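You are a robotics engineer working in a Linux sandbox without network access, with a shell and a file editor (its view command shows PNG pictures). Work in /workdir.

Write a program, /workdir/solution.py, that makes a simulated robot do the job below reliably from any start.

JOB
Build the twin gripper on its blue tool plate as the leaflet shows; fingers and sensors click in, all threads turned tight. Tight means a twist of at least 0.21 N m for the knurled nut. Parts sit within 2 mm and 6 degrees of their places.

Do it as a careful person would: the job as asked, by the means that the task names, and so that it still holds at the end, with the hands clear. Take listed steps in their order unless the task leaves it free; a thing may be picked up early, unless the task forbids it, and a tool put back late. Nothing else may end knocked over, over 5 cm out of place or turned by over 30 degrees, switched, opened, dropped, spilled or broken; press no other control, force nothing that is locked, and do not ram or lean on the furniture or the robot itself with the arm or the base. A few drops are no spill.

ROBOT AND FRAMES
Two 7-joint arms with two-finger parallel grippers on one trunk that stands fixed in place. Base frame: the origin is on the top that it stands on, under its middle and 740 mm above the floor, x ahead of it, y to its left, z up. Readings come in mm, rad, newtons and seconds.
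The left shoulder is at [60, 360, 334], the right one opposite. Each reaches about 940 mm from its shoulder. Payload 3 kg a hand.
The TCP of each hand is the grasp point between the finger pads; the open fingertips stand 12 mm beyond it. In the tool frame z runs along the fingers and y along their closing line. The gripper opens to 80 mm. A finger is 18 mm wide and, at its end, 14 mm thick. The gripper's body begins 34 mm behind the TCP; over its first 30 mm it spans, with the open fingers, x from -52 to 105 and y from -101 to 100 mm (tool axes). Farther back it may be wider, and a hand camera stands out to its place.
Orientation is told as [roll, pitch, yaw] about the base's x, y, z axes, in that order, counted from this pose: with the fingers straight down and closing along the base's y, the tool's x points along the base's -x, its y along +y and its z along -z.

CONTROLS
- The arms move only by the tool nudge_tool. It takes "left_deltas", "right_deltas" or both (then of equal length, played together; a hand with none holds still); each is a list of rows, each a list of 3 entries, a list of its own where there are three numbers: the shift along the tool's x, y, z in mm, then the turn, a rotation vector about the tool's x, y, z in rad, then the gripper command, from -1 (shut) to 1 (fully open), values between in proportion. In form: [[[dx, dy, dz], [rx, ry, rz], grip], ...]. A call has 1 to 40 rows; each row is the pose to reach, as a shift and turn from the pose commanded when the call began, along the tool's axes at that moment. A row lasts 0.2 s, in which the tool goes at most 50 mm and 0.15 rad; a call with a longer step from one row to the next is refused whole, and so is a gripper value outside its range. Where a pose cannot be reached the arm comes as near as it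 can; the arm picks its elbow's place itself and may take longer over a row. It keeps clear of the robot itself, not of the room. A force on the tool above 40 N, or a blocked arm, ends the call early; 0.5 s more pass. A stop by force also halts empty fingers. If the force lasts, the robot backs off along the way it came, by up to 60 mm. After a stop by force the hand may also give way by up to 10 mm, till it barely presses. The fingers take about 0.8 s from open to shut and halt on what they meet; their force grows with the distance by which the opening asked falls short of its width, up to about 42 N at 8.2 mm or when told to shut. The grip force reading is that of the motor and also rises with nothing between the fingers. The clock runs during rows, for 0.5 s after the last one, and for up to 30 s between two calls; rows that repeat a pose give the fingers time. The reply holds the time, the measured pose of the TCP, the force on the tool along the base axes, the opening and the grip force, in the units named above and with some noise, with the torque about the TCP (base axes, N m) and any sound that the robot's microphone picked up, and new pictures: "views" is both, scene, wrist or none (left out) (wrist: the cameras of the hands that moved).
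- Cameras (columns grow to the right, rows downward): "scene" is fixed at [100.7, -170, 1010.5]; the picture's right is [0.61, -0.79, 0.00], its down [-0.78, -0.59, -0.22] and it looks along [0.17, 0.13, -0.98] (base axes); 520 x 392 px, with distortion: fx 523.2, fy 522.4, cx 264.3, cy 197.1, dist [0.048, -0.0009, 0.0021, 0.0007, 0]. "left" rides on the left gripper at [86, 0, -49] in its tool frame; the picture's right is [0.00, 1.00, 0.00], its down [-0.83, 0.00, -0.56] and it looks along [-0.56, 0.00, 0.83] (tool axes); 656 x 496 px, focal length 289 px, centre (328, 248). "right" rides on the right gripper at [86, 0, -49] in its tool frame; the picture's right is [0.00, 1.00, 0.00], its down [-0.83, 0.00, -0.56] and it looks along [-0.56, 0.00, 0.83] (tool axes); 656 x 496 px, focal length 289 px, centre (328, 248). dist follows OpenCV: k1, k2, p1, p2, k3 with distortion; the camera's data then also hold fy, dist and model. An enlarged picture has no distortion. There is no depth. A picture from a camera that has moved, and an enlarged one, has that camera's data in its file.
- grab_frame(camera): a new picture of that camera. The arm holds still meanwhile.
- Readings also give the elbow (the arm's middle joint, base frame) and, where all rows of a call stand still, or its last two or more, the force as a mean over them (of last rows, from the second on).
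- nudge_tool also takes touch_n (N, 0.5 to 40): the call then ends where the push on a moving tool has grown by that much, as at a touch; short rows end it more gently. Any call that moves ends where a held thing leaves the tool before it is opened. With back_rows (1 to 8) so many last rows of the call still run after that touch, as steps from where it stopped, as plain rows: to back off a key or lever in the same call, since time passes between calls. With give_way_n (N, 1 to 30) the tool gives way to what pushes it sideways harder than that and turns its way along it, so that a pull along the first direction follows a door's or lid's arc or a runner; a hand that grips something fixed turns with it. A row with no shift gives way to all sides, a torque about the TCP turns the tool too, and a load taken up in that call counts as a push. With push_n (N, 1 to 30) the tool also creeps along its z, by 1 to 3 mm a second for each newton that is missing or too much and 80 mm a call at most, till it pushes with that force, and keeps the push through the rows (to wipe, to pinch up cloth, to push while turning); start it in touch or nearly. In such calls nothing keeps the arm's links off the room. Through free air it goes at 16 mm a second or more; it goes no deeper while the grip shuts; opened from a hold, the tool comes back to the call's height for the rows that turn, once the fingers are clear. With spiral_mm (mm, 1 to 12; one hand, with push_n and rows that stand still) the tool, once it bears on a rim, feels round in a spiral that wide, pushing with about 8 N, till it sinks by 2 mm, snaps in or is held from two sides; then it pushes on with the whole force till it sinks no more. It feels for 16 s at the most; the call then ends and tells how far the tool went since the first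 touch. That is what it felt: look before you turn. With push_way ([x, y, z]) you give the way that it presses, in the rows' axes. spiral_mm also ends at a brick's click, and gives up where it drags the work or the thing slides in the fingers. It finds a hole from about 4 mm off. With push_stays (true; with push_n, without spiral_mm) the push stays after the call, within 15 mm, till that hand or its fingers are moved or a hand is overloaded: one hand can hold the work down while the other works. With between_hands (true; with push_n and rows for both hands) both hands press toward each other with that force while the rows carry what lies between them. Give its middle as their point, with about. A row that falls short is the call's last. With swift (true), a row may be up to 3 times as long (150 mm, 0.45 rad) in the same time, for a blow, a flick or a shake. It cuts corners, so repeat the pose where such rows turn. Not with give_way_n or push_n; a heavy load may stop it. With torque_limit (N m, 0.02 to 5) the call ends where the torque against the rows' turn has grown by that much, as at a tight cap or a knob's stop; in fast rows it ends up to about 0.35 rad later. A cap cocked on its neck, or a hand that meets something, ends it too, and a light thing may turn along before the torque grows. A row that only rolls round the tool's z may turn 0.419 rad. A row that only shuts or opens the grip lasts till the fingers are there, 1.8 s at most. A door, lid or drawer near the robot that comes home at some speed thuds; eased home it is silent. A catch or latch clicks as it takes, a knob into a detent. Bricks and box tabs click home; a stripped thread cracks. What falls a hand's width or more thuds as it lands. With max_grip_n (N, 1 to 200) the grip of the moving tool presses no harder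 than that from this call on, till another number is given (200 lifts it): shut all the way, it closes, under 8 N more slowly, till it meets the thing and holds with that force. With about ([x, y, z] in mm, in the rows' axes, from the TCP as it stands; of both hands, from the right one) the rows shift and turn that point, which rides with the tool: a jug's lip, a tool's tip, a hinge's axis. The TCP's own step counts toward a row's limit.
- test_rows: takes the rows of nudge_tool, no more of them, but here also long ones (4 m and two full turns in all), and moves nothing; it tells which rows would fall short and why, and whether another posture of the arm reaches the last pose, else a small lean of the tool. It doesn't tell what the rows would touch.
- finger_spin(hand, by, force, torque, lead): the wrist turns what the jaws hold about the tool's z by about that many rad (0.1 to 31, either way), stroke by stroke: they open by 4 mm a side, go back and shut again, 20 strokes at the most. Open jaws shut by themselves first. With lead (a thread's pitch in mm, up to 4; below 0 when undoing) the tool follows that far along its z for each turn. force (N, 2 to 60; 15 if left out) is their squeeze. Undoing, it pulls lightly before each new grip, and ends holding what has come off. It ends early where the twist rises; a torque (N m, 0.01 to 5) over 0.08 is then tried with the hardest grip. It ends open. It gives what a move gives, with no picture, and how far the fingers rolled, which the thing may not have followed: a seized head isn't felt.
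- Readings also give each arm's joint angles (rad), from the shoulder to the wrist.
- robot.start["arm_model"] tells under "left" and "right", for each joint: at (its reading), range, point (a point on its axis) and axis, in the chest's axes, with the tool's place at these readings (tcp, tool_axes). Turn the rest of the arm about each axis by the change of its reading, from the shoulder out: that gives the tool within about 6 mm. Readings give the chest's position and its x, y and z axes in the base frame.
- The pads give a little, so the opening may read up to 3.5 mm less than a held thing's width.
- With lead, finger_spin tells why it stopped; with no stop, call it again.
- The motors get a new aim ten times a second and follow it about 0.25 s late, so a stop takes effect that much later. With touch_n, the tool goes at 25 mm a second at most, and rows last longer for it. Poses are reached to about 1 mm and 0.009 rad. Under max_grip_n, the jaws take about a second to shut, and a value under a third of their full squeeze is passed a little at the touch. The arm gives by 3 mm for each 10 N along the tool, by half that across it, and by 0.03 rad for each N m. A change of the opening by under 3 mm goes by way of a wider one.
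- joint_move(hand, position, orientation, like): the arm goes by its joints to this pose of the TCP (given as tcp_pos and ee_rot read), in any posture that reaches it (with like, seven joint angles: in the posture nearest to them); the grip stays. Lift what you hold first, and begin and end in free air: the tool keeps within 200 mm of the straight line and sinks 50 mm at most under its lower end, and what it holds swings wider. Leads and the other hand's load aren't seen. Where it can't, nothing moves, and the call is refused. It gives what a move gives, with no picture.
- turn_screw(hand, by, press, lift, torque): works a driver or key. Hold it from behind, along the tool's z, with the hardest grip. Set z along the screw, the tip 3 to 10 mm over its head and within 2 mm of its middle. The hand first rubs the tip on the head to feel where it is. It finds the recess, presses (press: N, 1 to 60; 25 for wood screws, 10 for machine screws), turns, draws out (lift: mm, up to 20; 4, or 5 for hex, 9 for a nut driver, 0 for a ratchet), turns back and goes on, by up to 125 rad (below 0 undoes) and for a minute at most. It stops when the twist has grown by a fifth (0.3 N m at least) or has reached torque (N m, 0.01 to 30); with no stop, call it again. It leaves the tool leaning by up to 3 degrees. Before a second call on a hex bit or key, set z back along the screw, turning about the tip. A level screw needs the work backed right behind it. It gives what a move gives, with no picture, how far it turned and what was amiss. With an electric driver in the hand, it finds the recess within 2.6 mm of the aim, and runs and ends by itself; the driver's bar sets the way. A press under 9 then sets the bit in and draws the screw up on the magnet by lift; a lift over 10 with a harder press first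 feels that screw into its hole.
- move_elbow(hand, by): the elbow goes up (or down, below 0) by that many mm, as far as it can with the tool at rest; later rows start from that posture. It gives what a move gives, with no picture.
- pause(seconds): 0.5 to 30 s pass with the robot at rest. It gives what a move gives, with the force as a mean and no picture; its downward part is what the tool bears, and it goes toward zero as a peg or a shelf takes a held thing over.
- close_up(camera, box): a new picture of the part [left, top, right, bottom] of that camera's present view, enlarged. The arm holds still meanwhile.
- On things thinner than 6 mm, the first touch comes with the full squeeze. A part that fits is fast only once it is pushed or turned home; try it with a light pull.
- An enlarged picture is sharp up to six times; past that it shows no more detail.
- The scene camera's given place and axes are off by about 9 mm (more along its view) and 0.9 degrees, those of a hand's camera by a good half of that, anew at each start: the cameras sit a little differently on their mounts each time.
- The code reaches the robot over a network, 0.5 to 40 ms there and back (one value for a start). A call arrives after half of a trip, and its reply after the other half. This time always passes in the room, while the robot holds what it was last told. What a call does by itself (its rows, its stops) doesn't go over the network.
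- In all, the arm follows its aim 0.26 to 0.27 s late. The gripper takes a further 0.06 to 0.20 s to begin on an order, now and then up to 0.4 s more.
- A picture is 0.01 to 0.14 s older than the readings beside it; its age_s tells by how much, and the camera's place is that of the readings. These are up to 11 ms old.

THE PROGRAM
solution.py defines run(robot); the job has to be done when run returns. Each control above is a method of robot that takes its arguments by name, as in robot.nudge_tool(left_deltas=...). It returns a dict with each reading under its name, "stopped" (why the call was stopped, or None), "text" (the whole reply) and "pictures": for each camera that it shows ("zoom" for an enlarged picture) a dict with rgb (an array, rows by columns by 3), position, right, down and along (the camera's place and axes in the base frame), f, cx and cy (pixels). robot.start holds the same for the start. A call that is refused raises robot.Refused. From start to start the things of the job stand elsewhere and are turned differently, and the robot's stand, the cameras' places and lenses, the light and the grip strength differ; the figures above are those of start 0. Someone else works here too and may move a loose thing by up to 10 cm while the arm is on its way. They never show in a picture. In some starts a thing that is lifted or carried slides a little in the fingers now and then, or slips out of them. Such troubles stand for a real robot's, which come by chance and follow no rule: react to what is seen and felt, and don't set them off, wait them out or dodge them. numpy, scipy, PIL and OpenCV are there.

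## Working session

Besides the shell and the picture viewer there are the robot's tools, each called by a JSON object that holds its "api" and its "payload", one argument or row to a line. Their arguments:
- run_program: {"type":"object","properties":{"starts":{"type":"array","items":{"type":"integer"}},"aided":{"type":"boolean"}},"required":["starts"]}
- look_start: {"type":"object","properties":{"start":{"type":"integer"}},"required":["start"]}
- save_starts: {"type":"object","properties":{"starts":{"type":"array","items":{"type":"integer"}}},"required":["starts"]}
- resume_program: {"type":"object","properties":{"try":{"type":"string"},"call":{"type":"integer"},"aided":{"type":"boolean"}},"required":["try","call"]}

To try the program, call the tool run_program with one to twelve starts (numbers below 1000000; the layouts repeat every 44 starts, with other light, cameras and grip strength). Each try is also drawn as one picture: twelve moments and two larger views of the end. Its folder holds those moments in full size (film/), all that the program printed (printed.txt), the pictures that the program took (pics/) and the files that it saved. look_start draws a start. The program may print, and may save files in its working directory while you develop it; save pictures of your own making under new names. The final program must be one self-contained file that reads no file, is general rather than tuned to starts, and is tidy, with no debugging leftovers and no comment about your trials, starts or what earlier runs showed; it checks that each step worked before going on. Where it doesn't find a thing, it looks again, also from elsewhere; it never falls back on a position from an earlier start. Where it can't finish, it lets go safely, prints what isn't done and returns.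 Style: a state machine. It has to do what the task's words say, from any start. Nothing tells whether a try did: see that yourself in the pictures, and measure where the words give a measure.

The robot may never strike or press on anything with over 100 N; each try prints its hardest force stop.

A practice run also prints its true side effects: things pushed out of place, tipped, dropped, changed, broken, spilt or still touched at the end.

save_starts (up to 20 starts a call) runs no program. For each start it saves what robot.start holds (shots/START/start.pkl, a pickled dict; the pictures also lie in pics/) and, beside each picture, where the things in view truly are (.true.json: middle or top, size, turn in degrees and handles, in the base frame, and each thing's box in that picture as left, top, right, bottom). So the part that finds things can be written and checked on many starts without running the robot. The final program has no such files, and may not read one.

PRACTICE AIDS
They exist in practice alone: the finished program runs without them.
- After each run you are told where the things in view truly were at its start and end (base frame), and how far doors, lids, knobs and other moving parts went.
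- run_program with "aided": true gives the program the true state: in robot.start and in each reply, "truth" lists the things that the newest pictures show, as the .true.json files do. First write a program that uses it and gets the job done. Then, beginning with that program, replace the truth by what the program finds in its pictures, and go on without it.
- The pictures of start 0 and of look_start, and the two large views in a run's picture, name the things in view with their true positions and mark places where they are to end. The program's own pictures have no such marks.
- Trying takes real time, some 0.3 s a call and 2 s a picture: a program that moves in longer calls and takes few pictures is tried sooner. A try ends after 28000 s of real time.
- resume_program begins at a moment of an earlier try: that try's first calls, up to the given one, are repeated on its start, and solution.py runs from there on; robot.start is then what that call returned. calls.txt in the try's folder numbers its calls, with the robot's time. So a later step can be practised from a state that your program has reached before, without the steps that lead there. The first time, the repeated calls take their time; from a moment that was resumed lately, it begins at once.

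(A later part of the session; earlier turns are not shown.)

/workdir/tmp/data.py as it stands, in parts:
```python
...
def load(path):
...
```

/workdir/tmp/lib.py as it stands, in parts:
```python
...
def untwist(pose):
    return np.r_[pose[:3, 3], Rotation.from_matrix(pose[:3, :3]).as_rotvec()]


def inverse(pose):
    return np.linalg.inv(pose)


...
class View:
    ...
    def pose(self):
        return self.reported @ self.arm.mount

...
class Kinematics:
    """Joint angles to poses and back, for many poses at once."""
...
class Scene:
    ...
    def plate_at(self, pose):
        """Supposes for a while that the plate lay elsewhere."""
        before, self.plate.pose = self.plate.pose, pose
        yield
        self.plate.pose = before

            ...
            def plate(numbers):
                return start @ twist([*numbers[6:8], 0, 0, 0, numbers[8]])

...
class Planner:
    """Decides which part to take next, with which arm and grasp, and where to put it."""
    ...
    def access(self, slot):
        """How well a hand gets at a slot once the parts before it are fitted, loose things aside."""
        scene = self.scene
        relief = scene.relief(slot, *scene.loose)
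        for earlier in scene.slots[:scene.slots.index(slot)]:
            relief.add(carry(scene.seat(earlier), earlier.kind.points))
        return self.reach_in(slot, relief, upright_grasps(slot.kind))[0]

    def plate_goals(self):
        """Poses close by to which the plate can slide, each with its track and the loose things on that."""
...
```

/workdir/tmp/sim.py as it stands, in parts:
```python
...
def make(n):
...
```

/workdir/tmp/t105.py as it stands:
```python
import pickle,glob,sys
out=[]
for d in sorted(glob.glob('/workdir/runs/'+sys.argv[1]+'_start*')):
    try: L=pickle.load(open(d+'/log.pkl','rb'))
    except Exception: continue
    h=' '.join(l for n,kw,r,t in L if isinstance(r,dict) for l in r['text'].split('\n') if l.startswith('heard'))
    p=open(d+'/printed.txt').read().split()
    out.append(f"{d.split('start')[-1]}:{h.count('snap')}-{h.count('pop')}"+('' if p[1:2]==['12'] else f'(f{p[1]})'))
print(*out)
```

{"api": "run_program", "payload": {
  "starts": [453,470,482,478,443,445,456,461,466,450],
  "aided": true
}}

```text
start 453: the program ran to its end; ended at 1073 s after 459 calls; force stops 0; side effects: none; picture: runs/037_start453/film.png
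truly, at the start (base frame, mm): tool plate middle [138.0, -182.0, 14.0], turned -148.0 degrees; centring bush middle [138.0, 141.0, 10.0], turned 172.0 degrees; gripper body middle [175.0, 76.0, 29.0], turned -105.0 degrees; centring bush middle [357.0, -60.0, 10.0], turned -173.0 degrees; gripper body middle [470.0, 95.0, 29.0], turned 179.0 degrees; knurled nut middle [181.0, -36.0, 8.0], turned 159.0 degrees; vee finger middle [419.0, -442.0, 27.0], turned -161.0 degrees; flat finger middle [314.0, -522.0, 27.0], turned -124.0 degrees; sleeve sensor middle [451.0, -317.0, 29.0], turned -71.0 degrees; knurled nut middle [430.0, 5.0, 8.0], turned 120.0 degrees; vee finger middle [315.0, -91.0, 27.0], turned 137.0 degrees; flat finger middle [241.0, -490.0, 27.0], turned -112.0 degrees; sleeve sensor middle [386.0, -244.0, 29.0], turned -156.0 degrees; leaflet middle [617.0, -167.0, 133.0], turned -90.0 degrees; copper sleeve middle [337.0, 285.0, 39.0], turned 90.0 degrees; aluminium sleeve middle [293.0, 285.0, 39.0], turned 90.0 degrees
truly, at the end (base frame, mm): tool plate middle [167.0, -184.0, 14.0], turned -143.0 degrees; gripper body middle [116.0, -204.0, 41.0], turned -143.0 degrees; gripper body middle [200.0, -140.0, 41.0], turned -143.0 degrees; knurled nut middle [100.0, -182.0, 28.0], turned 135.0 degrees; vee finger middle [419.0, -442.0, 27.0], turned -161.0 degrees; flat finger middle [314.0, -522.0, 27.0], turned -124.0 degrees; sleeve sensor middle [451.0, -317.0, 29.0], turned -71.0 degrees; knurled nut middle [183.0, -119.0, 28.0], turned 41.0 degrees; vee finger middle [315.0, -91.0, 27.0], turned 137.0 degrees; flat finger middle [241.0, -490.0, 27.0], turned -112.0 degrees; sleeve sensor middle [237.0, -190.0, 33.0], turned 76.0 degrees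; guide bridge middle [440.0, 530.0, 19.0], turned -90.0 degrees; leaflet middle [623.0, 530.0, 133.0], turned -90.0 degrees
filled 7 moves 16 troubles 0 real=2463 cpu=1316

start 470: the program ran to its end; ended at 1293 s after 598 calls; force stops 0; side effects: none; picture: runs/037_start470/film.png
truly, at the start (base frame, mm): tool plate middle [211.0, -41.0, 14.0], turned 123.0 degrees; centring bush middle [281.0, 177.0, 10.0], turned -153.0 degrees; gripper body middle [218.0, 163.0, 29.0], turned -5.0 degrees; centring bush middle [346.0, -14.0, 10.0], turned -170.0 degrees; gripper body middle [403.0, 36.0, 29.0], turned -12.0 degrees; knurled nut middle [376.0, -78.0, 8.0], turned 9.0 degrees; vee finger middle [82.0, -231.0, 27.0], turned 6.0 degrees; flat finger middle [124.0, -225.0, 27.0], turned -139.0 degrees; sleeve sensor middle [156.0, -265.0, 8.0], turned 135.0 degrees; knurled nut middle [398.0, -178.0, 8.0], turned -135.0 degrees; vee finger middle [346.0, -214.0, 27.0], turned -167.0 degrees; flat finger middle [184.0, -361.0, 8.0], turned 88.0 degrees; sleeve sensor middle [381.0, -128.0, 29.0], turned -24.0 degrees; leaflet middle [574.0, -60.0, 133.0], turned -90.0 degrees
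truly, at the end (base frame, mm): tool plate middle [215.0, -39.0, 14.0], turned 121.0 degrees; gripper body middle [201.0, 13.0, 41.0], turned 121.0 degrees; gripper body middle [254.0, -76.0, 41.0], turned 121.0 degrees; knurled nut middle [224.0, 27.0, 28.0], turned -105.0 degrees; vee finger middle [185.0, -11.0, 88.0], turned 120.0 degrees; flat finger middle [172.0, 10.0, 88.0], turned 121.0 degrees; sleeve sensor middle [201.0, -107.0, 33.0], turned -29.0 degrees; knurled nut middle [277.0, -62.0, 28.0], turned 54.0 degrees; vee finger middle [238.0, -101.0, 88.0], turned 121.0 degrees; flat finger middle [225.0, -79.0, 88.0], turned 121.0 degrees; sleeve sensor middle [148.0, -18.0, 33.0], turned -53.0 degrees; guide bridge middle [390.0, 630.0, 19.0], turned -90.0 degrees; aluminium sleeve middle [287.0, 425.0, 39.0], turned 90.0 degrees; copper sleeve middle [243.0, 425.0, 39.0], turned 90.0 degrees; copper sleeve middle [287.0, 385.0, 39.0], turned 90.0 degrees
filled 12 moves 18 troubles 1 real=1466 cpu=251

start 482: the program ran to its end; ended at 1471 s after 672 calls; force stops 1, the hardest at 40 N; side effects: tg flat1 on the floor; picture: runs/037_start482/film.png
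truly, at the start (base frame, mm): tool plate middle [327.0, 9.0, 14.0], turned -110.0 degrees; gripper body middle [153.0, 198.0, 29.0], turned 151.0 degrees; gripper body middle [297.0, 203.0, 29.0], turned 31.0 degrees; knurled nut middle [466.0, -125.0, 8.0], turned 110.0 degrees; vee finger middle [223.0, -291.0, 8.0], turned 121.0 degrees; flat finger middle [445.0, -189.0, 27.0], turned -113.0 degrees; sleeve sensor middle [391.0, -175.0, 29.0], turned 76.0 degrees; knurled nut middle [170.0, -135.0, 8.0], turned -115.0 degrees; sleeve sensor middle [130.0, -228.0, 29.0], turned 3.0 degrees; leaflet middle [611.0, -76.0, 133.0], turned -92.0 degrees
truly, at the end (base frame, mm): tool plate middle [322.0, 11.0, 14.0], turned -108.0 degrees; gripper body middle [291.0, -33.0, 41.0], turned -108.0 degrees; gripper body middle [324.0, 65.0, 41.0], turned -108.0 degrees; knurled nut middle [265.0, -25.0, 28.0], turned -161.0 degrees; vee finger middle [223.0, -291.0, 8.0], turned 121.0 degrees; flat finger middle [345.0, 45.0, 89.0], turned -108.0 degrees; sleeve sensor middle [382.0, 46.0, 33.0], turned -80.0 degrees; knurled nut middle [298.0, 74.0, 28.0], turned 123.0 degrees; vee finger middle [172.0, -368.0, 27.0], turned 34.0 degrees; flat finger middle [-29.0, -666.0, -734.0], turned -93.0 degrees; sleeve sensor middle [350.0, -53.0, 33.0], turned -79.0 degrees; guide bridge middle [440.0, 630.0, 19.0], turned -90.0 degrees; leaflet middle [623.0, 630.0, 133.0], turned -90.0 degrees; aluminium sleeve middle [337.0, 425.0, 39.0], turned 90.0 degrees; copper sleeve middle [293.0, 425.0, 39.0], turned 90.0 degrees; copper sleeve middle [337.0, 385.0, 39.0], turned 90.0 degrees
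filled 9 moves 15 troubles 3 real=1734 cpu=455

start 478: the program ran to its end; ended at 1484 s after 718 calls; force stops 0; side effects: none; picture: runs/037_start478/film.png
truly, at the start (base frame, mm): tool plate middle [239.0, -34.0, 14.0], turned 14.0 degrees; gripper body middle [379.0, -207.0, 29.0], turned 109.0 degrees; gripper body middle [373.0, 170.0, 29.0], turned -161.0 degrees; knurled nut middle [421.0, -12.0, 8.0], turned 112.0 degrees; vee finger middle [444.0, -103.0, 27.0], turned -49.0 degrees; flat finger middle [374.0, -329.0, 27.0], turned -114.0 degrees; sleeve sensor middle [203.0, -386.0, 29.0], turned -173.0 degrees; knurled nut middle [114.0, 208.0, 8.0], turned 121.0 degrees; vee finger middle [77.0, -201.0, 8.0], turned -172.0 degrees; flat finger middle [124.0, -210.0, 27.0], turned 73.0 degrees; sleeve sensor middle [269.0, -151.0, 29.0], turned -40.0 degrees; leaflet middle [574.0, -60.0, 133.0], turned -90.0 degrees; leaflet middle [574.0, 630.0, 133.0], turned -90.0 degrees; guide bridge middle [390.0, 630.0, 19.0], turned -90.0 degrees
truly, at the end (base frame, mm): tool plate middle [243.0, -31.0, 14.0], turned 11.0 degrees; gripper body middle [297.0, -35.0, 41.0], turned 11.0 degrees; gripper body middle [195.0, -56.0, 41.0], turned 11.0 degrees; knurled nut middle [200.0, -83.0, 28.0], turned 5.0 degrees; vee finger middle [279.0, -12.0, 88.0], turned 11.0 degrees; flat finger middle [304.0, -7.0, 88.0], turned 11.0 degrees; sleeve sensor middle [182.0, 5.0, 33.0], turned -117.0 degrees; knurled nut middle [302.0, -62.0, 28.0], turned 28.0 degrees; vee finger middle [178.0, -32.0, 88.0], turned 11.0 degrees; flat finger middle [202.0, -27.0, 88.0], turned 11.0 degrees; sleeve sensor middle [284.0, 25.0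, 33.0], turned 2.0 degrees; leaflet middle [574.0, 630.0, 133.0], turned -90.0 degrees; guide bridge middle [390.0, 630.0, 19.0], turned -90.0 degrees
filled 12 moves 24 troubles 5 real=1592 cpu=272

start 443: the program ran to its end; ended at 1047 s after 512 calls; force stops 0; side effects: none; picture: runs/037_start443/film.png
truly, at the start (base frame, mm): tool plate middle [202.0, -199.0, 14.0], turned 100.0 degrees; centring bush middle [460.0, 44.0, 10.0], turned -72.0 degrees; gripper body middle [214.0, -17.0, 29.0], turned 150.0 degrees; centring bush middle [434.0, -24.0, 10.0], turned -1.0 degrees; gripper body middle [378.0, -91.0, 29.0], turned 133.0 degrees; knurled nut middle [220.0, 197.0, 8.0], turned 48.0 degrees; vee finger middle [467.0, -431.0, 27.0], turned 174.0 degrees; flat finger middle [349.0, -384.0, 8.0], turned 3.0 degrees; sleeve sensor middle [392.0, -205.0, 29.0], turned 27.0 degrees; knurled nut middle [289.0, -35.0, 8.0], turned 67.0 degrees; vee finger middle [470.0, -510.0, 27.0], turned -95.0 degrees; flat finger middle [457.0, -224.0, 27.0], turned 88.0 degrees; sleeve sensor middle [398.0, -317.0, 29.0], turned 30.0 degrees; leaflet middle [624.0, -160.0, 133.0], turned -90.0 degrees
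truly, at the end (base frame, mm): tool plate middle [213.0, -158.0, 14.0], turned 100.0 degrees; gripper body middle [236.0, -207.0, 41.0], turned 100.0 degrees; gripper body middle [218.0, -104.0, 41.0], turned 100.0 degrees; knurled nut middle [245.0, -100.0, 28.0], turned 74.0 degrees; vee finger middle [194.0, -121.0, 88.0], turned 99.0 degrees; flat finger middle [190.0, -96.0, 88.0], turned 100.0 degrees; sleeve sensor middle [157.0, -115.0, 33.0], turned 97.0 degrees; knurled nut middle [263.0, -202.0, 28.0], turned -63.0 degrees; vee finger middle [211.0, -224.0, 88.0], turned 100.0 degrees; flat finger middle [207.0, -199.0, 88.0], turned 100.0 degrees; sleeve sensor middle [175.0, -218.0, 33.0], turned 145.0 degrees; guide bridge middle [440.0, 530.0, 19.0], turned -90.0 degrees; leaflet middle [623.0, 530.0, 133.0], turned -90.0 degrees
filled 12 moves 15 troubles 0 real=1128 cpu=127

start 445: the program ran to its end; ended at 1027 s after 521 calls; force stops 0; side effects: none; picture: runs/037_start445/film.png
truly, at the start (base frame, mm): tool plate middle [425.0, -68.0, 14.0], turned 86.0 degrees; centring bush middle [371.0, 235.0, 10.0], turned -54.0 degrees; gripper body middle [304.0, 205.0, 29.0], turned 158.0 degrees; centring bush middle [273.0, 6.0, 10.0], turned -10.0 degrees; gripper body middle [151.0, 93.0, 29.0], turned 93.0 degrees; knurled nut middle [140.0, -184.0, 8.0], turned -85.0 degrees; vee finger middle [255.0, -299.0, 8.0], turned -73.0 degrees; flat finger middle [260.0, -57.0, 27.0], turned 24.0 degrees; sleeve sensor middle [247.0, -154.0, 29.0], turned -76.0 degrees; knurled nut middle [409.0, 145.0, 8.0], turned -86.0 degrees; flat finger middle [387.0, -394.0, 27.0], turned -122.0 degrees; sleeve sensor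 middle [267.0, -107.0, 29.0], turned -70.0 degrees; leaflet middle [614.0, -64.0, 133.0], turned -89.0 degrees
truly, at the end (base frame, mm): tool plate middle [425.0, -85.0, 14.0], turned 81.0 degrees; gripper body middle [432.0, -138.0, 41.0], turned 81.0 degrees; gripper body middle [448.0, -36.0, 41.0], turned 81.0 degrees; knurled nut middle [475.0, -40.0, 28.0], turned -17.0 degrees; vee finger middle [404.0, -147.0, 88.0], turned 82.0 degrees; flat finger middle [407.0, -122.0, 88.0], turned 81.0 degrees; sleeve sensor middle [371.0, -129.0, 33.0], turned 36.0 degrees; knurled nut middle [459.0, -143.0, 28.0], turned -91.0 degrees; vee finger middle [420.0, -44.0, 88.0], turned 81.0 degrees; flat finger middle [424.0, -20.0, 88.0], turned 81.0 degrees; sleeve sensor middle [387.0, -26.0, 33.0], turned -3.0 degrees; leaflet middle [624.0, 630.0, 133.0], turned -90.0 degrees; copper sleeve middle [337.0, 385.0, 39.0], turned 90.0 degrees
filled 12 moves 15 troubles 0 real=1224 cpu=118

start 456: the program ran to its end; ended at 1209 s after 576 calls; force stops 0; side effects: none; picture: runs/037_start456/film.png
truly, at the start (base frame, mm): tool plate middle [302.0, -119.0, 14.0], turned 167.0 degrees; centring bush middle [442.0, 13.0, 10.0], turned 150.0 degrees; gripper body middle [342.0, 155.0, 29.0], turned -110.0 degrees; centring bush middle [399.0, 51.0, 10.0], turned -88.0 degrees; gripper body middle [303.0, 22.0, 29.0], turned 25.0 degrees; knurled nut middle [404.0, 261.0, 8.0], turned -95.0 degrees; vee finger middle [234.0, 44.0, 27.0], turned 20.0 degrees; flat finger middle [500.0, -383.0, 27.0], turned 65.0 degrees; sleeve sensor middle [219.0, -328.0, 8.0], turned 101.0 degrees; knurled nut middle [457.0, 136.0, 8.0],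 turned 103.0 degrees; vee finger middle [237.0, 90.0, 27.0], turned -133.0 degrees; flat finger middle [430.0, -200.0, 27.0], turned 94.0 degrees; sleeve sensor middle [152.0, -182.0, 29.0], turned -55.0 degrees; leaflet middle [607.0, -28.0, 133.0], turned -93.0 degrees
truly, at the end (base frame, mm): tool plate middle [276.0, -130.0, 14.0], turned 167.0 degrees; gripper body middle [329.0, -127.0, 41.0], turned 167.0 degrees; gripper body middle [228.0, -104.0, 41.0], turned 167.0 degrees; knurled nut middle [336.0, -100.0, 28.0], turned -178.0 degrees; vee finger middle [235.0, -133.0, 88.0], turned 167.0 degrees; flat finger middle [311.0, -150.0, 88.0], turned 167.0 degrees; sleeve sensor middle [316.0, -187.0, 33.0], turned -19.0 degrees; knurled nut middle [234.0, -77.0, 28.0], turned -45.0 degrees; vee finger middle [336.0, -156.0, 88.0], turned 168.0 degrees; flat finger middle [210.0, -127.0, 88.0], turned 167.0 degrees; sleeve sensor middle [215.0, -164.0, 33.0], turned 158.0 degrees; guide bridge middle [440.0, 630.0, 19.0], turned -90.0 degrees; leaflet middle [623.0, 630.0, 133.0], turned -90.0 degrees; aluminium sleeve middle [337.0, 425.0, 39.0], turned 90.0 degrees; copper sleeve middle [293.0, 425.0, 39.0], turned 90.0 degrees; copper sleeve middle [337.0, 385.0, 39.0], turned 90.0 degrees
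filled 12 moves 16 troubles 1 real=1430 cpu=207

start 461: the program ran to its end; ended at 1092 s after 531 calls; force stops 0; side effects: none; picture: runs/037_start461/film.png
truly, at the start (base frame, mm): tool plate middle [252.0, -93.0, 14.0], turned -90.0 degrees; centring bush middle [344.0, -104.0, 10.0], turned -173.0 degrees; gripper body middle [122.0, -185.0, 29.0], turned -10.0 degrees; centring bush middle [403.0, -118.0, 10.0], turned 117.0 degrees; gripper body middle [384.0, 190.0, 29.0], turned 94.0 degrees; knurled nut middle [428.0, -57.0, 8.0], turned 93.0 degrees; vee finger middle [405.0, -394.0, 27.0], turned 107.0 degrees; flat finger middle [140.0, -98.0, 27.0], turned 10.0 degrees; sleeve sensor middle [143.0, -222.0, 8.0], turned -33.0 degrees; knurled nut middle [231.0, -238.0, 8.0], turned -109.0 degrees; vee finger middle [187.0, -233.0, 8.0], turned 155.0 degrees; flat finger middle [273.0, -434.0, 27.0], turned 83.0 degrees; sleeve sensor middle [402.0, -189.0, 29.0], turned 86.0 degrees; leaflet middle [574.0, -110.0, 133.0], turned -90.0 degrees
truly, at the end (base frame, mm): tool plate middle [242.0, -79.0, 14.0], turned -95.0 degrees; gripper body middle [222.0, -130.0, 41.0], turned -95.0 degrees; gripper body middle [232.0, -26.0, 41.0], turned -95.0 degrees; knurled nut middle [205.0, -24.0, 28.0], turned -136.0 degrees; vee finger middle [260.0, -16.0, 88.0], turned -95.0 degrees; flat finger middle [248.0, -144.0, 88.0], turned -96.0 degrees; sleeve sensor middle [284.0, -135.0, 33.0], turned 135.0 degrees; knurled nut middle [196.0, -127.0, 28.0], turned -78.0 degrees; vee finger middle [250.0, -119.0, 88.0], turned -95.0 degrees; flat finger middle [257.0, -41.0, 88.0], turned -95.0 degrees; sleeve sensor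 middle [294.0, -32.0, 33.0], turned -129.0 degrees
filled 12 moves 16 troubles 0 real=1284 cpu=178

start 466: the program ran to its end; ended at 1226 s after 613 calls; force stops 0; side effects: none; picture: runs/037_start466/film.png
truly, at the start (base frame, mm): tool plate middle [383.0, -84.0, 14.0], turned -154.0 degrees; centring bush middle [191.0, -122.0, 10.0], turned 51.0 degrees; gripper body middle [201.0, 10.0, 29.0], turned -29.0 degrees; centring bush middle [413.0, -228.0, 10.0], turned 173.0 degrees; gripper body middle [204.0, 166.0, 29.0], turned -49.0 degrees; knurled nut middle [300.0, 168.0, 8.0], turned -102.0 degrees; vee finger middle [323.0, -303.0, 27.0], turned -9.0 degrees; flat finger middle [117.0, -97.0, 27.0], turned -111.0 degrees; sleeve sensor middle [133.0, -231.0, 29.0], turned -38.0 degrees; knurled nut middle [404.0, 128.0, 8.0], turned 2.0 degrees; vee finger middle [231.0, -144.0, 27.0], turned -43.0 degrees; flat finger middle [431.0, -403.0, 27.0], turned -3.0 degrees; sleeve sensor middle [239.0, -291.0, 8.0], turned -178.0 degrees; leaflet middle [611.0, -69.0, 133.0], turned -88.0 degrees
truly, at the end (base frame, mm): tool plate middle [376.0, -92.0, 14.0], turned -154.0 degrees; gripper body middle [322.0, -101.0, 41.0], turned -154.0 degrees; gripper body middle [415.0, -55.0, 41.0], turned -154.0 degrees; knurled nut middle [404.0, -31.0, 28.0], turned -149.0 degrees; vee finger middle [438.0, -74.0, 88.0], turned -154.0 degrees; flat finger middle [416.0, -85.0, 88.0], turned -154.0 degrees; sleeve sensor middle [350.0, -157.0, 33.0], turned -162.0 degrees; knurled nut middle [311.0, -77.0, 28.0], turned -76.0 degrees; vee finger middle [345.0, -120.0, 88.0], turned -153.0 degrees; flat finger middle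 [323.0, -131.0, 88.0], turned -154.0 degrees; sleeve sensor middle [443.0, -111.0, 33.0], turned 42.0 degrees
filled 12 moves 20 troubles 2 real=1369 cpu=173

start 450: the program ran to its end; ended at 1042 s after 521 calls; force stops 0; side effects: none; picture: runs/037_start450/film.png
truly, at the start (base frame, mm): tool plate middle [206.0, -38.0, 14.0], turned 23.0 degrees; centring bush middle [309.0, 207.0, 10.0], turned -71.0 degrees; gripper body middle [435.0, 215.0, 29.0], turned -48.0 degrees; centring bush middle [433.0, -70.0, 10.0], turned 132.0 degrees; gripper body middle [195.0, 171.0, 29.0], turned -84.0 degrees; knurled nut middle [400.0, 73.0, 8.0], turned -170.0 degrees; vee finger middle [406.0, -308.0, 27.0], turned 67.0 degrees; flat finger middle [151.0, -165.0, 27.0], turned -99.0 degrees; sleeve sensor middle [388.0, -110.0, 29.0], turned 149.0 degrees; knurled nut middle [306.0, 125.0, 8.0], turned 163.0 degrees; vee finger middle [347.0, -169.0, 27.0], turned -141.0 degrees; flat finger middle [421.0, 140.0, 27.0], turned 122.0 degrees; sleeve sensor middle [73.0, -130.0, 29.0], turned 28.0 degrees; leaflet middle [624.0, -60.0, 133.0], turned -90.0 degrees
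truly, at the end (base frame, mm): tool plate middle [237.0, -11.0, 14.0], turned 19.0 degrees; gripper body middle [291.0, -9.0, 41.0], turned 19.0 degrees; gripper body middle [193.0, -41.0, 41.0], turned 19.0 degrees; knurled nut middle [300.0, -34.0, 28.0], turned 136.0 degrees; vee finger middle [271.0, 12.0, 88.0], turned 18.0 degrees; flat finger middle [294.0, 20.0, 88.0], turned 18.0 degrees; sleeve sensor middle [272.0, 50.0, 33.0], turned -177.0 degrees; knurled nut middle [201.0, -67.0, 28.0], turned 154.0 degrees; vee finger middle [173.0, -19.0, 88.0], turned 19.0 degrees; flat finger middle [196.0, -11.0, 88.0], turned 19.0 degrees; sleeve sensor middle [173.0, 17.0, 33.0], turned 30.0 degrees; aluminium sleeve middle [337.0, 425.0, 39.0], turned 90.0 degrees; copper sleeve middle [293.0, 425.0, 39.0], turned 90.0 degrees; copper sleeve middle [337.0, 385.0, 39.0], turned 90.0 degrees; aluminium sleeve middle [293.0, 385.0, 39.0], turned 90.0 degrees
filled 12 moves 15 troubles 2 real=1099 cpu=115
```

```bash
cd /workdir && cd tmp && python t105.py 037 && for d in ../runs/037_start*; do echo "$(basename $d): pops $(grep -c TESTPOP $d/log.txt) suspects $(grep -c '== suspect' $d/log.txt) presses $(grep -c '== press' $d/log.txt) $(grep -h '!!' $d/log.txt | grep -v TESTPOP| cut -c7-70 | tr '\n' ';')"; done; grep "PLAN\|!!\|== recons\|not done" ../runs/037_start453/log.txt | cut -c1-200
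```

```text
443:11-5 445:10-4 450:10-4 453:2-1(f7) 456:10-4 461:10-4 466:10-4 470:10-4 478:11-5 482:5-3(f9)
037_start443: pops 4 suspects 3 presses 4 
037_start445: pops 4 suspects 5 presses 5 
037_start450: pops 4 suspects 4 presses 4 set_down: the sleeve sensor is not in the fingers;deliver: the flat finger is not in the fingers;
037_start453: pops 1 suspects 1 presses 1 
037_start456: pops 4 suspects 6 presses 6 grip: the fingers did not get the sleeve sensor;
037_start461: pops 4 suspects 4 presses 4 
037_start466: pops 4 suspects 5 presses 5 grip: the fingers did not get the centring bush;deliver: stopped (right hand): the held thing left the tool; the;
037_start470: pops 4 suspects 4 presses 4 set_down: the flat finger is not in the fingers;
037_start478: pops 4 suspects 4 presses 4 deliver: stopped (right hand): the held thing left the tool; the;approach: no free way for the right arm;deliver: the vee finger is not in the fingers;insert: the vee finger does not go in;insert: the vee finger does not go in;
037_start482: pops 3 suspects 2 presses 2 deliver: stopped (left hand): the held thing left the tool; the ;deliver: the sleeve sensor is not in the fingers;deliver: the flat finger is not in the fingers;
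   PLAN left centring bush at [357. -61.  10.] up1.0 lean 0 w12 open 25 m0.58 q[ 1.   0.3  0.   2.3 -0.   0.5 -1.1] -> the centring bush on the left m0.42 stroke 0 cpu 17
   PLAN right centring bush at [138. 140.  10.] up1.0 lean 15 w12 open 25 m0.69 q[ 0.8  0.5  0.6  2.2 -0.4  0.9  0.1] -> [ 420. -136.] m1.00 stroke 0 cpu 24
   PLAN left centring bush at [ 419. -138.   10.] up1.0 lean 15 w12 open 25 m0.37 q[ 0.9  0.5  0.   2.2  0.   0.2 -0.2] -> the centring bush on the right m0.39 stroke 0 cpu 7
   PLAN left gripper body at [469.  95.  29.] up1.0 lean 0 w28 open 41 m0.61 q[ 0.6  0.2  0.   2.4 -0.   0.5 -2.5] -> the gripper body on the left m0.75 stroke 0 cpu 5
   PLAN left gripper body at [ 175. -142.   41.] up1.0 lean 0 w28 open 41 m0.44 q[ 1.3  0.3  0.   2.3 -0.   0.6 -1.3] -> the gripper body on the left m0.45 stroke 0 cpu 34
   PLAN left gripper body at [177.  77.  29.] up1.0 lean 0 w28 open 41 m0.56 q[ 1.1 -0.2  0.   3.   0.   0.3 -0.7] -> the gripper body on the right m0.28 stroke 0 cpu 2
   PLAN left knurled nut at [430.   5.   8.] up1.0 lean 0 w28 open 41 m0.98 q[ 0.8  0.3  0.   2.4 -0.   0.5  0.2] -> the knurled nut on the left m0.33 stroke 60 cpu 2
   PLAN left gripper body at [ 202. -127.   41.] up1.0 lean 0 w28 open 41 m0.44 q[ 1.3  0.3  0.   2.3 -0.   0.6 -1.3] -> the gripper body on the left m0.45 stroke 0 cpu 22
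   PLAN right knurled nut at [181. -36.   8.] up1.0 lean 15 w28 open 41 m0.92 q[ 1.4  0.  -0.2  2.8 -0.6  0.4 -0.8] -> [394. 164.] m1.00 stroke 0 cpu 31
   PLAN right knurled nut at [392. 164.   8.] up1.0 lean 0 w28 open 41 m1.00 q[ 1.   0.6 -0.   1.9  0.   0.6 -0.8] -> the knurled nut on the right m0.04 stroke 75 cpu 29
   PLAN left gripper body at [ 215. -154.   41.] up1.0 lean 0 w28 open 41 m0.44 q[ 1.3  0.4  0.   2.2 -0.   0.6 -1.5] -> the gripper body on the left m0.45 stroke 0 cpu 7
   PLAN left sleeve sensor at [ 389. -245.   29.] up1.0 lean 0 w14 open 27 m1.00 q[ 1.1  0.7  0.   1.6 -0.   0.8 -0.8] -> the sleeve sensor on the left m0.63 stroke 0 cpu 16
   !! TESTPOP sleeve sensor 1
== reconsider call 377 t=853 real=1561 cpu=514
== reconsider call 405 t=915 real=1862 cpu=786
== reconsider call 431 t=975 real=2152 cpu=1052
== reconsider call 457 t=1036 real=2450 cpu=1316
   .. not done: the sleeve sensor on the right
   .. not done: the vee finger on the left
   .. not done: the vee finger on the right
   .. not done: the flat finger on the left
   .. not done: the flat finger on the right
```

```bash
cd /workdir; f=runs/037_start482/log.txt; grep -n "PLAN\|!!\|LOST" $f | tail -14 | cut -c1-200; cd tmp; python - <<'E'
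import pickle,numpy as np
L=pickle.load(open('/workdir/runs/037_start482/log.pkl','rb'))
idx=[i for i,x in enumerate(L) if x[3]=='deliver']
a=idx[-1]
for i in range(a-10,a+3):
    n,kw,r,t=L[i]
    if isinstance(r,dict) and 'right_tcp_pos' in r:
        h=kw.get('hand') or ('left' if 'left_deltas' in kw else 'right')
        print(i,n,t,h,np.round(r[h+'_tcp_pos']),np.round(r[h+'_ee_rot'],1),np.round(r[h+'_joint angles'],1),r[h+'_grip_width'],r[h+'_grasp_force'],(r['stopped'] or '')[:70],[l for l in r['text'].split('\n') if l.startswith('heard')], round(r['t'],1))
E
```

```text
98:   PLAN right gripper body at [298. 204.  29.] up1.0 lean 0 w46 open 59 m0.85 q[ 1.2  0.5 -0.   1.9  0.   0.7 -0.9] -> the gripper body on the left m0.96 stroke 0 cpu 1
117:   PLAN right gripper body at [153. 198.  29.] up1.0 lean 0 w46 open 59 m0.25 q[ 0.8  0.4  0.6  2.2 -0.4  0.6  0.6] -> the gripper body on the right m0.95 stroke 0 cpu 1
136:   PLAN left knurled nut at [ 169. -134.    8.] up1.0 lean 0 w28 open 41 m0.75 q[ 0.8  0.4  0.5  2.4 -0.4  0.5 -0.8] -> the knurled nut on the left m0.36 stroke 60 cpu 3
218:   PLAN right knurled nut at [ 466. -125.    8.] up1.0 lean 0 w28 open 41 m0.44 q[ 0.5  0.2 -0.   2.5  0.   0.4  0.3] -> the knurled nut on the right m0.36 stroke 60 cpu 1
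300:   PLAN left sleeve sensor at [ 390. -174.   29.] up1.0 lean 0 w14 open 27 m0.98 q[ 1.   0.5  0.   1.9 -0.   0.7  0.2] -> the sleeve sensor on the left m0.63 stroke 0 cpu 3
315:   !! TESTPOP sleeve sensor 1
338:   PLAN left sleeve sensor at [ 129. -227.   29.] up1.0 lean 30 w14 open 27 m0.74 q[ 0.9  0.5  0.6  2.3  0.8  0.1 -1.5] -> the sleeve sensor on the right m0.63 stroke 0 cpu 2
342:   !! deliver: the sleeve sensor is not in the fingers
351:   PLAN left sleeve sensor at [ 128. -226.   29.] up1.0 lean 30 w14 open 27 m0.74 q[ 0.9  0.5  0.6  2.3  0.8  0.1 -1.5] -> the sleeve sensor on the right m0.63 stroke 0 cpu 5
367:   !! TESTPOP sleeve sensor 1
390:   PLAN left flat finger at [ 445. -188.   26.] up1.0 lean 0 w8 open 21 m0.58 q[ 1.   0.6  0.   1.7 -0.   0.8  0.6] -> the flat finger on the left m1.00 stroke 0 cpu 1
405:   !! TESTPOP flat finger 1
412:   PLAN right flat finger at [ 255. -427.   26.] up1.0 lean 45 w8 open 21 m0.30 q[-0.2 -0.  -0.   2.8 -0.2  1.2 -0.1] -> the flat finger on the right m1.00 stroke 0 cpu 4
416:   !! deliver: the flat finger is not in the fingers
420 joint_move approach right [ 433. -737.  261.] [-0.1  0.  -0.1] [ 0.7  0.2 -1.5  2.3  0.2  0.8 -0.8] 7.9 0.0  [] 864.0
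421 nudge_tool approach left [432. 736. 260.] [0.1 0.  0.1] [ 0.7  0.2 -1.5  2.3  0.2  0.8 -0.8] 21.2 0.1  [] 864.7
422 joint_move approach left [500. 275. 212.] [ 0.1 -0.1 -0.3] [ 1.  -0.2 -0.8  2.6 -0.4  0.7  0.2] 21.2 0.1  [] 867.0
423 joint_move approach left [ 447. -183.  124.] [ 0.  -0.  -0.4] [ 1.   0.6  0.   1.7 -0.   0.8  0.6] 21.2 0.1  [] 869.9
425 nudge_tool grip left [ 445. -186.   99.] [ 0.   0.  -0.4] [ 0.9  0.7  0.   1.7 -0.   0.7  0.6] 21.2 0.0  [] 871.8
426 nudge_tool grip left [ 444. -186.   49.] [ 0.   0.  -0.4] [ 0.9  0.8  0.   1.7 -0.   0.7  0.6] 21.2 0.0  [] 875.0
427 nudge_tool grip left [ 444. -186.   49.] [ 0.   0.  -0.4] [ 0.9  0.8  0.   1.7 -0.   0.7  0.6] 7.1 32.2  [] 876.1
428 nudge_tool grip left [ 445. -186.   58.] [ 0.   0.  -0.4] [ 0.9  0.7  0.   1.7 -0.   0.7  0.6] 7.1 32.0  [] 877.3
429 nudge_tool grip left [ 445. -186.  123.] [ 0.   0.  -0.4] [ 0.9  0.6  0.   1.7 -0.   0.8  0.6] 7.1 32.1  [] 878.7
430 joint_move deliver left [347.  48. 200.] [ 0.   0.  -0.3] [ 0.8 -0.1 -0.   2.6 -0.   0.7  0.5] 7.1 32.3  [] 881.0
432 nudge_tool insert left [346.  48. 126.] [ 0.   0.  -0.3] [0.8 0.  0.  2.7 0.  0.4 0.5] 7.1 32.2  [] 885.0
```

```bash
cd /workdir/tmp; sed -n '412,424p' ../runs/037_start482/log.txt | cut -c1-200; python - <<'E'
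import pickle,numpy as np
L=pickle.load(open('/workdir/runs/037_start482/log.pkl','rb'))
idx=[i for i,x in enumerate(L) if x[3]=='deliver']
a=idx[-1]
for i in range(a-9,a+3):
    n,kw,r,t=L[i]
    if isinstance(r,dict) and 'right_tcp_pos' in r:
        h=kw.get('hand') or ('left' if 'left_deltas' in kw else 'right')
    print(i,n,t)
for i,(n,kw,r,t) in enumerate(L):
    if i>445 and i<475 and isinstance(r,dict) and 'right_tcp_pos' in r and n!='grab_frame':
        h='right'
        print(i,n,t,np.round(r[h+'_tcp_pos']),np.round(r[h+'_ee_rot'],1),r[h+'_grip_width'],r[h+'_grasp_force'],np.round(r[h+'_force']),(r['stopped'] or '')[:70],[l for l in r['text'].split('\n') if l.startswith('heard')], round(r['t'],1))
    if 445<i<475 and isinstance(r,dict):
        for x in r.get('truth') or []:
            if x['name']=='flat finger' and x['centre'][1]<-200: print('      truth',x['centre'],x['tilt'])
E
```

```text
   PLAN right flat finger at [ 255. -427.   26.] up1.0 lean 45 w8 open 21 m0.30 q[-0.2 -0.  -0.   2.8 -0.2  1.2 -0.1] -> the flat finger on the right m1.00 stroke 0 cpu 4
== approach call 442 t=898 real=905 cpu=106
== grip call 447 t=910 real=911 cpu=107
== deliver call 452 t=918 real=915 cpu=107
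   !! deliver: the flat finger is not in the fingers
== recover call 452 t=918 real=915 cpu=107
== choose call 453 t=919 real=915 cpu=107
== find call 453 t=919 real=915 cpu=107
   mv#453  tool [  58.3  379.7   41.7 -114.    -0.   114. ] F [-0.8 -1.1  0.2] w0.0 sq26 row 1 (right): the held thing left the tool; the c
      seated flat finger dz -0.28 r=0.00 true [62.0, 115.0] yaw -108.0 off 104
   stock plate0.90 vee0.78 vee0.76 stand0.91 stand0.91 missing ['flat finger'] [([345.0, 45.0, 89.0], 0), ([-29.0, -666.0, -734.0], 104)]
== confirm call 461 t=936 real=956 cpu=129
== choose call 461 t=936 real=956 cpu=129
421 nudge_tool approach
422 joint_move approach
423 joint_move approach
424 grab_frame approach
425 nudge_tool grip
426 nudge_tool grip
427 nudge_tool grip
428 nudge_tool grip
429 nudge_tool grip
430 joint_move deliver
431 grab_frame insert
432 nudge_tool insert
      truth [255.0, -427.0, 27.0] 0
447 nudge_tool grip [ 260. -430.   96.] [0.  0.8 0. ] 21.0 0.0 [-0. -0. -0.]  [] 911.0
      truth [255.0, -427.0, 27.0] 0
448 nudge_tool grip [ 260. -431.   47.] [0.  0.8 0. ] 21.0 0.1 [ 0. -0.  0.]  [] 914.1
      truth [255.0, -427.0, 27.0] 0
449 nudge_tool grip [ 260. -431.   47.] [0.  0.8 0. ] 7.4 32.0 [-1. -0. -0.]  [] 915.1
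      truth [255.0, -427.0, 27.0] 0
450 nudge_tool grip [ 260. -431.   56.] [0.  0.8 0. ] 7.4 32.4 [-0.  0.  0.]  [] 916.2
      truth [255.0, -427.0, 36.0] 0
451 nudge_tool grip [ 259. -431.  120.] [0.  0.8 0. ] 8.0 0.0 [ 0. -0.  0.]  [] 917.6
      truth [254.0, -428.0, 46.0] 10
452 pause recover [ 259. -431.  120.] [0.  0.8 0. ] 0.0 25.3 [ 1. -0. -1.]  ['heard: thud'] 918.6
      truth [-31.0, -735.0, -715.0] 100
453 nudge_tool find [ 259. -431.  120.] [0.  0.8 0. ] 0.0 25.8 [-1. -1.  0.] stopped in row 1 (right hand): the held thing left the tool; the comma [] 919.4
      truth [-29.0, -666.0, -734.0] 104
454 joint_move find [ 259. -431.  190.] [0.  0.8 0. ] 0.0 25.1 [1. 1. 0.]  [] 920.8
      truth [-29.0, -666.0, -734.0] 104
455 joint_move find [ 323. -544.  173.] [-0.  -0.3  2.1] 0.0 24.9 [-0.  0. -0.]  [] 925.2
      truth [-29.0, -666.0, -734.0] 104
      truth [-29.0, -666.0, -734.0] 104
457 joint_move find [ 228. -414.  312.] [ 0.   0.3 -0.5] 0.0 24.2 [ 0.  1. -1.]  [] 930.1
      truth [-29.0, -666.0, -734.0] 104
      truth [-29.0, -666.0, -734.0] 104
459 joint_move find [ 388. -431.  172.] [-0.  -0.3 -3.1] 0.0 25.2 [0. 1. 1.]  [] 935.6
      truth [-29.0, -666.0, -734.0] 104
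      truth [-29.0, -666.0, -734.0] 104
461 joint_move find [ 225. -118.  272.] [0.  0.6 0.5] 0.0 24.9 [-0.  0.  1.]  [] 962.8
      truth [-29.0, -666.0, -734.0] 104
      truth [-29.0, -666.0, -734.0] 104
463 joint_move find [ 455. -182.  271.] [ 0.   0.6 -0.5] 0.0 24.7 [-0.  0. -0.]  [] 965.0
      truth [-29.0, -666.0, -734.0] 104
      truth [-29.0, -666.0, -734.0] 104
465 joint_move find [ 455. -390.  272.] [ 0.   0.6 -0.5] 0.0 24.9 [-0.  0. -1.]  [] 967.2
      truth [-29.0, -666.0, -734.0] 104
      truth [-29.0, -666.0, -734.0] 104
467 joint_move find [ 275. -351.  271.] [ 0.   0.6 -0.5] 0.0 25.2 [0. 0. 1.]  [] 969.8
      truth [-29.0, -666.0, -734.0] 104
      truth [-29.0, -666.0, -734.0] 104
469 joint_move find [ 454. -272.  323.] [ 0.2 -0.   0.3] 0.0 25.2 [ 0. -1.  0.]  [] 972.4
      truth [-29.0, -666.0, -734.0] 104
470 joint_move find [ 433. -737.  260.] [-0.1  0.  -0.1] 0.0 24.4 [-1. -0. -0.]  [] 976.2
      truth [-29.0, -666.0, -734.0] 104
471 joint_move find [ 433. -737.  260.] [-0.1  0.  -0.1] 0.0 24.9 [ 0. -1. -1.]  [] 979.6
      truth [-29.0, -666.0, -734.0] 104
472 joint_move find [ 433. -737.  260.] [-0.1  0.  -0.1] 0.0 25.2 [ 0. -0.  0.]  [] 981.0
      truth [-29.0, -666.0, -734.0] 104
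      truth [-29.0, -666.0, -734.0] 104
474 joint_move find [ 433. -737.  260.] [-0.1  0.  -0.1] 0.0 24.8 [0. 0. 1.]  [] 982.4
      truth [-29.0, -666.0, -734.0] 104
```

```bash
cd /workdir/tmp && cat > t109.py <<'E'
from sim import *
arms,S=make('/workdir/runs/037_start453/last.pkl'); P=Planner(S,arms)
d=pickle.load(open('/workdir/runs/037_start453/last.pkl','rb')); S.dragged=d['dragged']
H=pickle.load(open('/workdir/runs/037_start453/hist.pkl','rb'))
last=None
for n,st,th,sl in H:
    p=th[0][1]; v=(round(p[0,3]),round(p[1,3]),round(np.degrees(np.arctan2(p[1,0],p[0,0]))))
    if last is None or max(abs(a-b) for a,b in zip(v,last))>3: print(n,st,v,sum(f for f,s in sl)); last=v
print('dragged',untwist(S.dragged))
for a in arms: a.joints=Kinematics.PARKED.copy()
home=S.plate.pose@inverse(S.dragged); print('home',home[:2,3])
print('now',[round(P.access(s),2) for s in S.slots])
t0=time.time()
for goal,track,inway in P.plate_goals():
    with S.plate_at(goal):
        print((goal-home)[:2,3].round(),round(np.degrees(untwist(inverse(home)@goal)[5])),[round(P.access(s)*100) for s in S.slots[2:]],len(inway))
print(time.time()-t0)
E
OMP_NUM_THREADS=1 timeout 550 python t109.py
```

```text
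48 choose (139, -183, -148) 0
137 choose (171, -163, -148) 3
223 choose (166, -168, -148) 5
233 choose (169, -167, -167) 5
333 choose (171, -185, -161) 6
347 choose (168, -185, -143) 6
dragged [-39.62   0.2    0.     0.     0.    -0.02]
home [ 135.5  -208.59]
now [0.0, 0.0, np.float64(0.11), 0.0, np.float64(0.1), 0.0, np.float64(0.13), 0.0, np.float64(0.91), np.float64(0.28), np.float64(0.45), 0.0]
[17. 14.] 0 [11, 0, 7, 0, 13, 0, 84, 0, 32, 0] 0
[ 8. 20.] 0 [0, 0, 7, 0, 13, 0, 75, 0, 32, 0] 0
[40.  6.] 0 [11, 0, 7, 0, 13, 0, 91, 0, 32, 0] 0
[31. 25.] 0 [11, 0, 7, 0, 13, 0, 91, 36, 45, 0] 0
[15. 37.] 0 [0, 0, 7, 0, 13, 0, 82, 0, 45, 0] 0
[-6. 40.] 0 [0, 0, 0, 0, 13, 0, 40, 0, 0, 0] 0
[17. 14.] -20 [0, 0, 7, 0, 13, 0, 91, 0, 32, 0] 0
[ 8. 20.] -20 [0, 0, 8, 0, 13, 0, 91, 0, 32, 0] 0
[-3. 22.] -20 [0, 0, 5, 0, 13, 0, 84, 0, 32, 0] 0
[40.  6.] -20 [0, 0, 7, 0, 13, 0, 91, 0, 45, 0] 0
[31. 25.] -20 [11, 0, 9, 0, 13, 0, 91, 0, 32, 0] 0
[15. 37.] -20 [0, 0, 0, 0, 13, 0, 84, 0, 45, 0] 0
[-6. 40.] -20 [0, 0, 0, 0, 13, 0, 75, 0, 28, 0] 0
[22.  3.] 20 [11, 0, 1, 0, 13, 0, 84, 0, 32, 0] 0
[17. 14.] 20 [0, 0, 1, 0, 13, 0, 75, 0, 32, 0] 0
[ 8. 20.] 20 [0, 0, 1, 0, 13, 0, 57, 0, 28, 0] 0
[-3. 22.] 20 [10, 0, 1, 0, 13, 0, 0, 0, 20, 0] 0
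[-14.  17.] 20 [0, 0, 1, 0, 13, 0, 56, 0, 20, 0] 0
[ 37. -15.] 20 [11, 0, 0, 0, 13, 0, 91, 0, 45, 0] 0
[40.  6.] 20 [0, 0, 7, 0, 13, 0, 91, 0, 32, 0] 0
[31. 25.] 20 [0, 13, 8, 0, 13, 0, 82, 42, 45, 0] 0
[15. 37.] 20 [0, 0, 0, 0, 13, 0, 57, 40, 40, 0] 0
[-6. 40.] 20 [0, 0, 0, 0, 13, 0, 0, 0, 19, 0] 0
31.76553773880005
```

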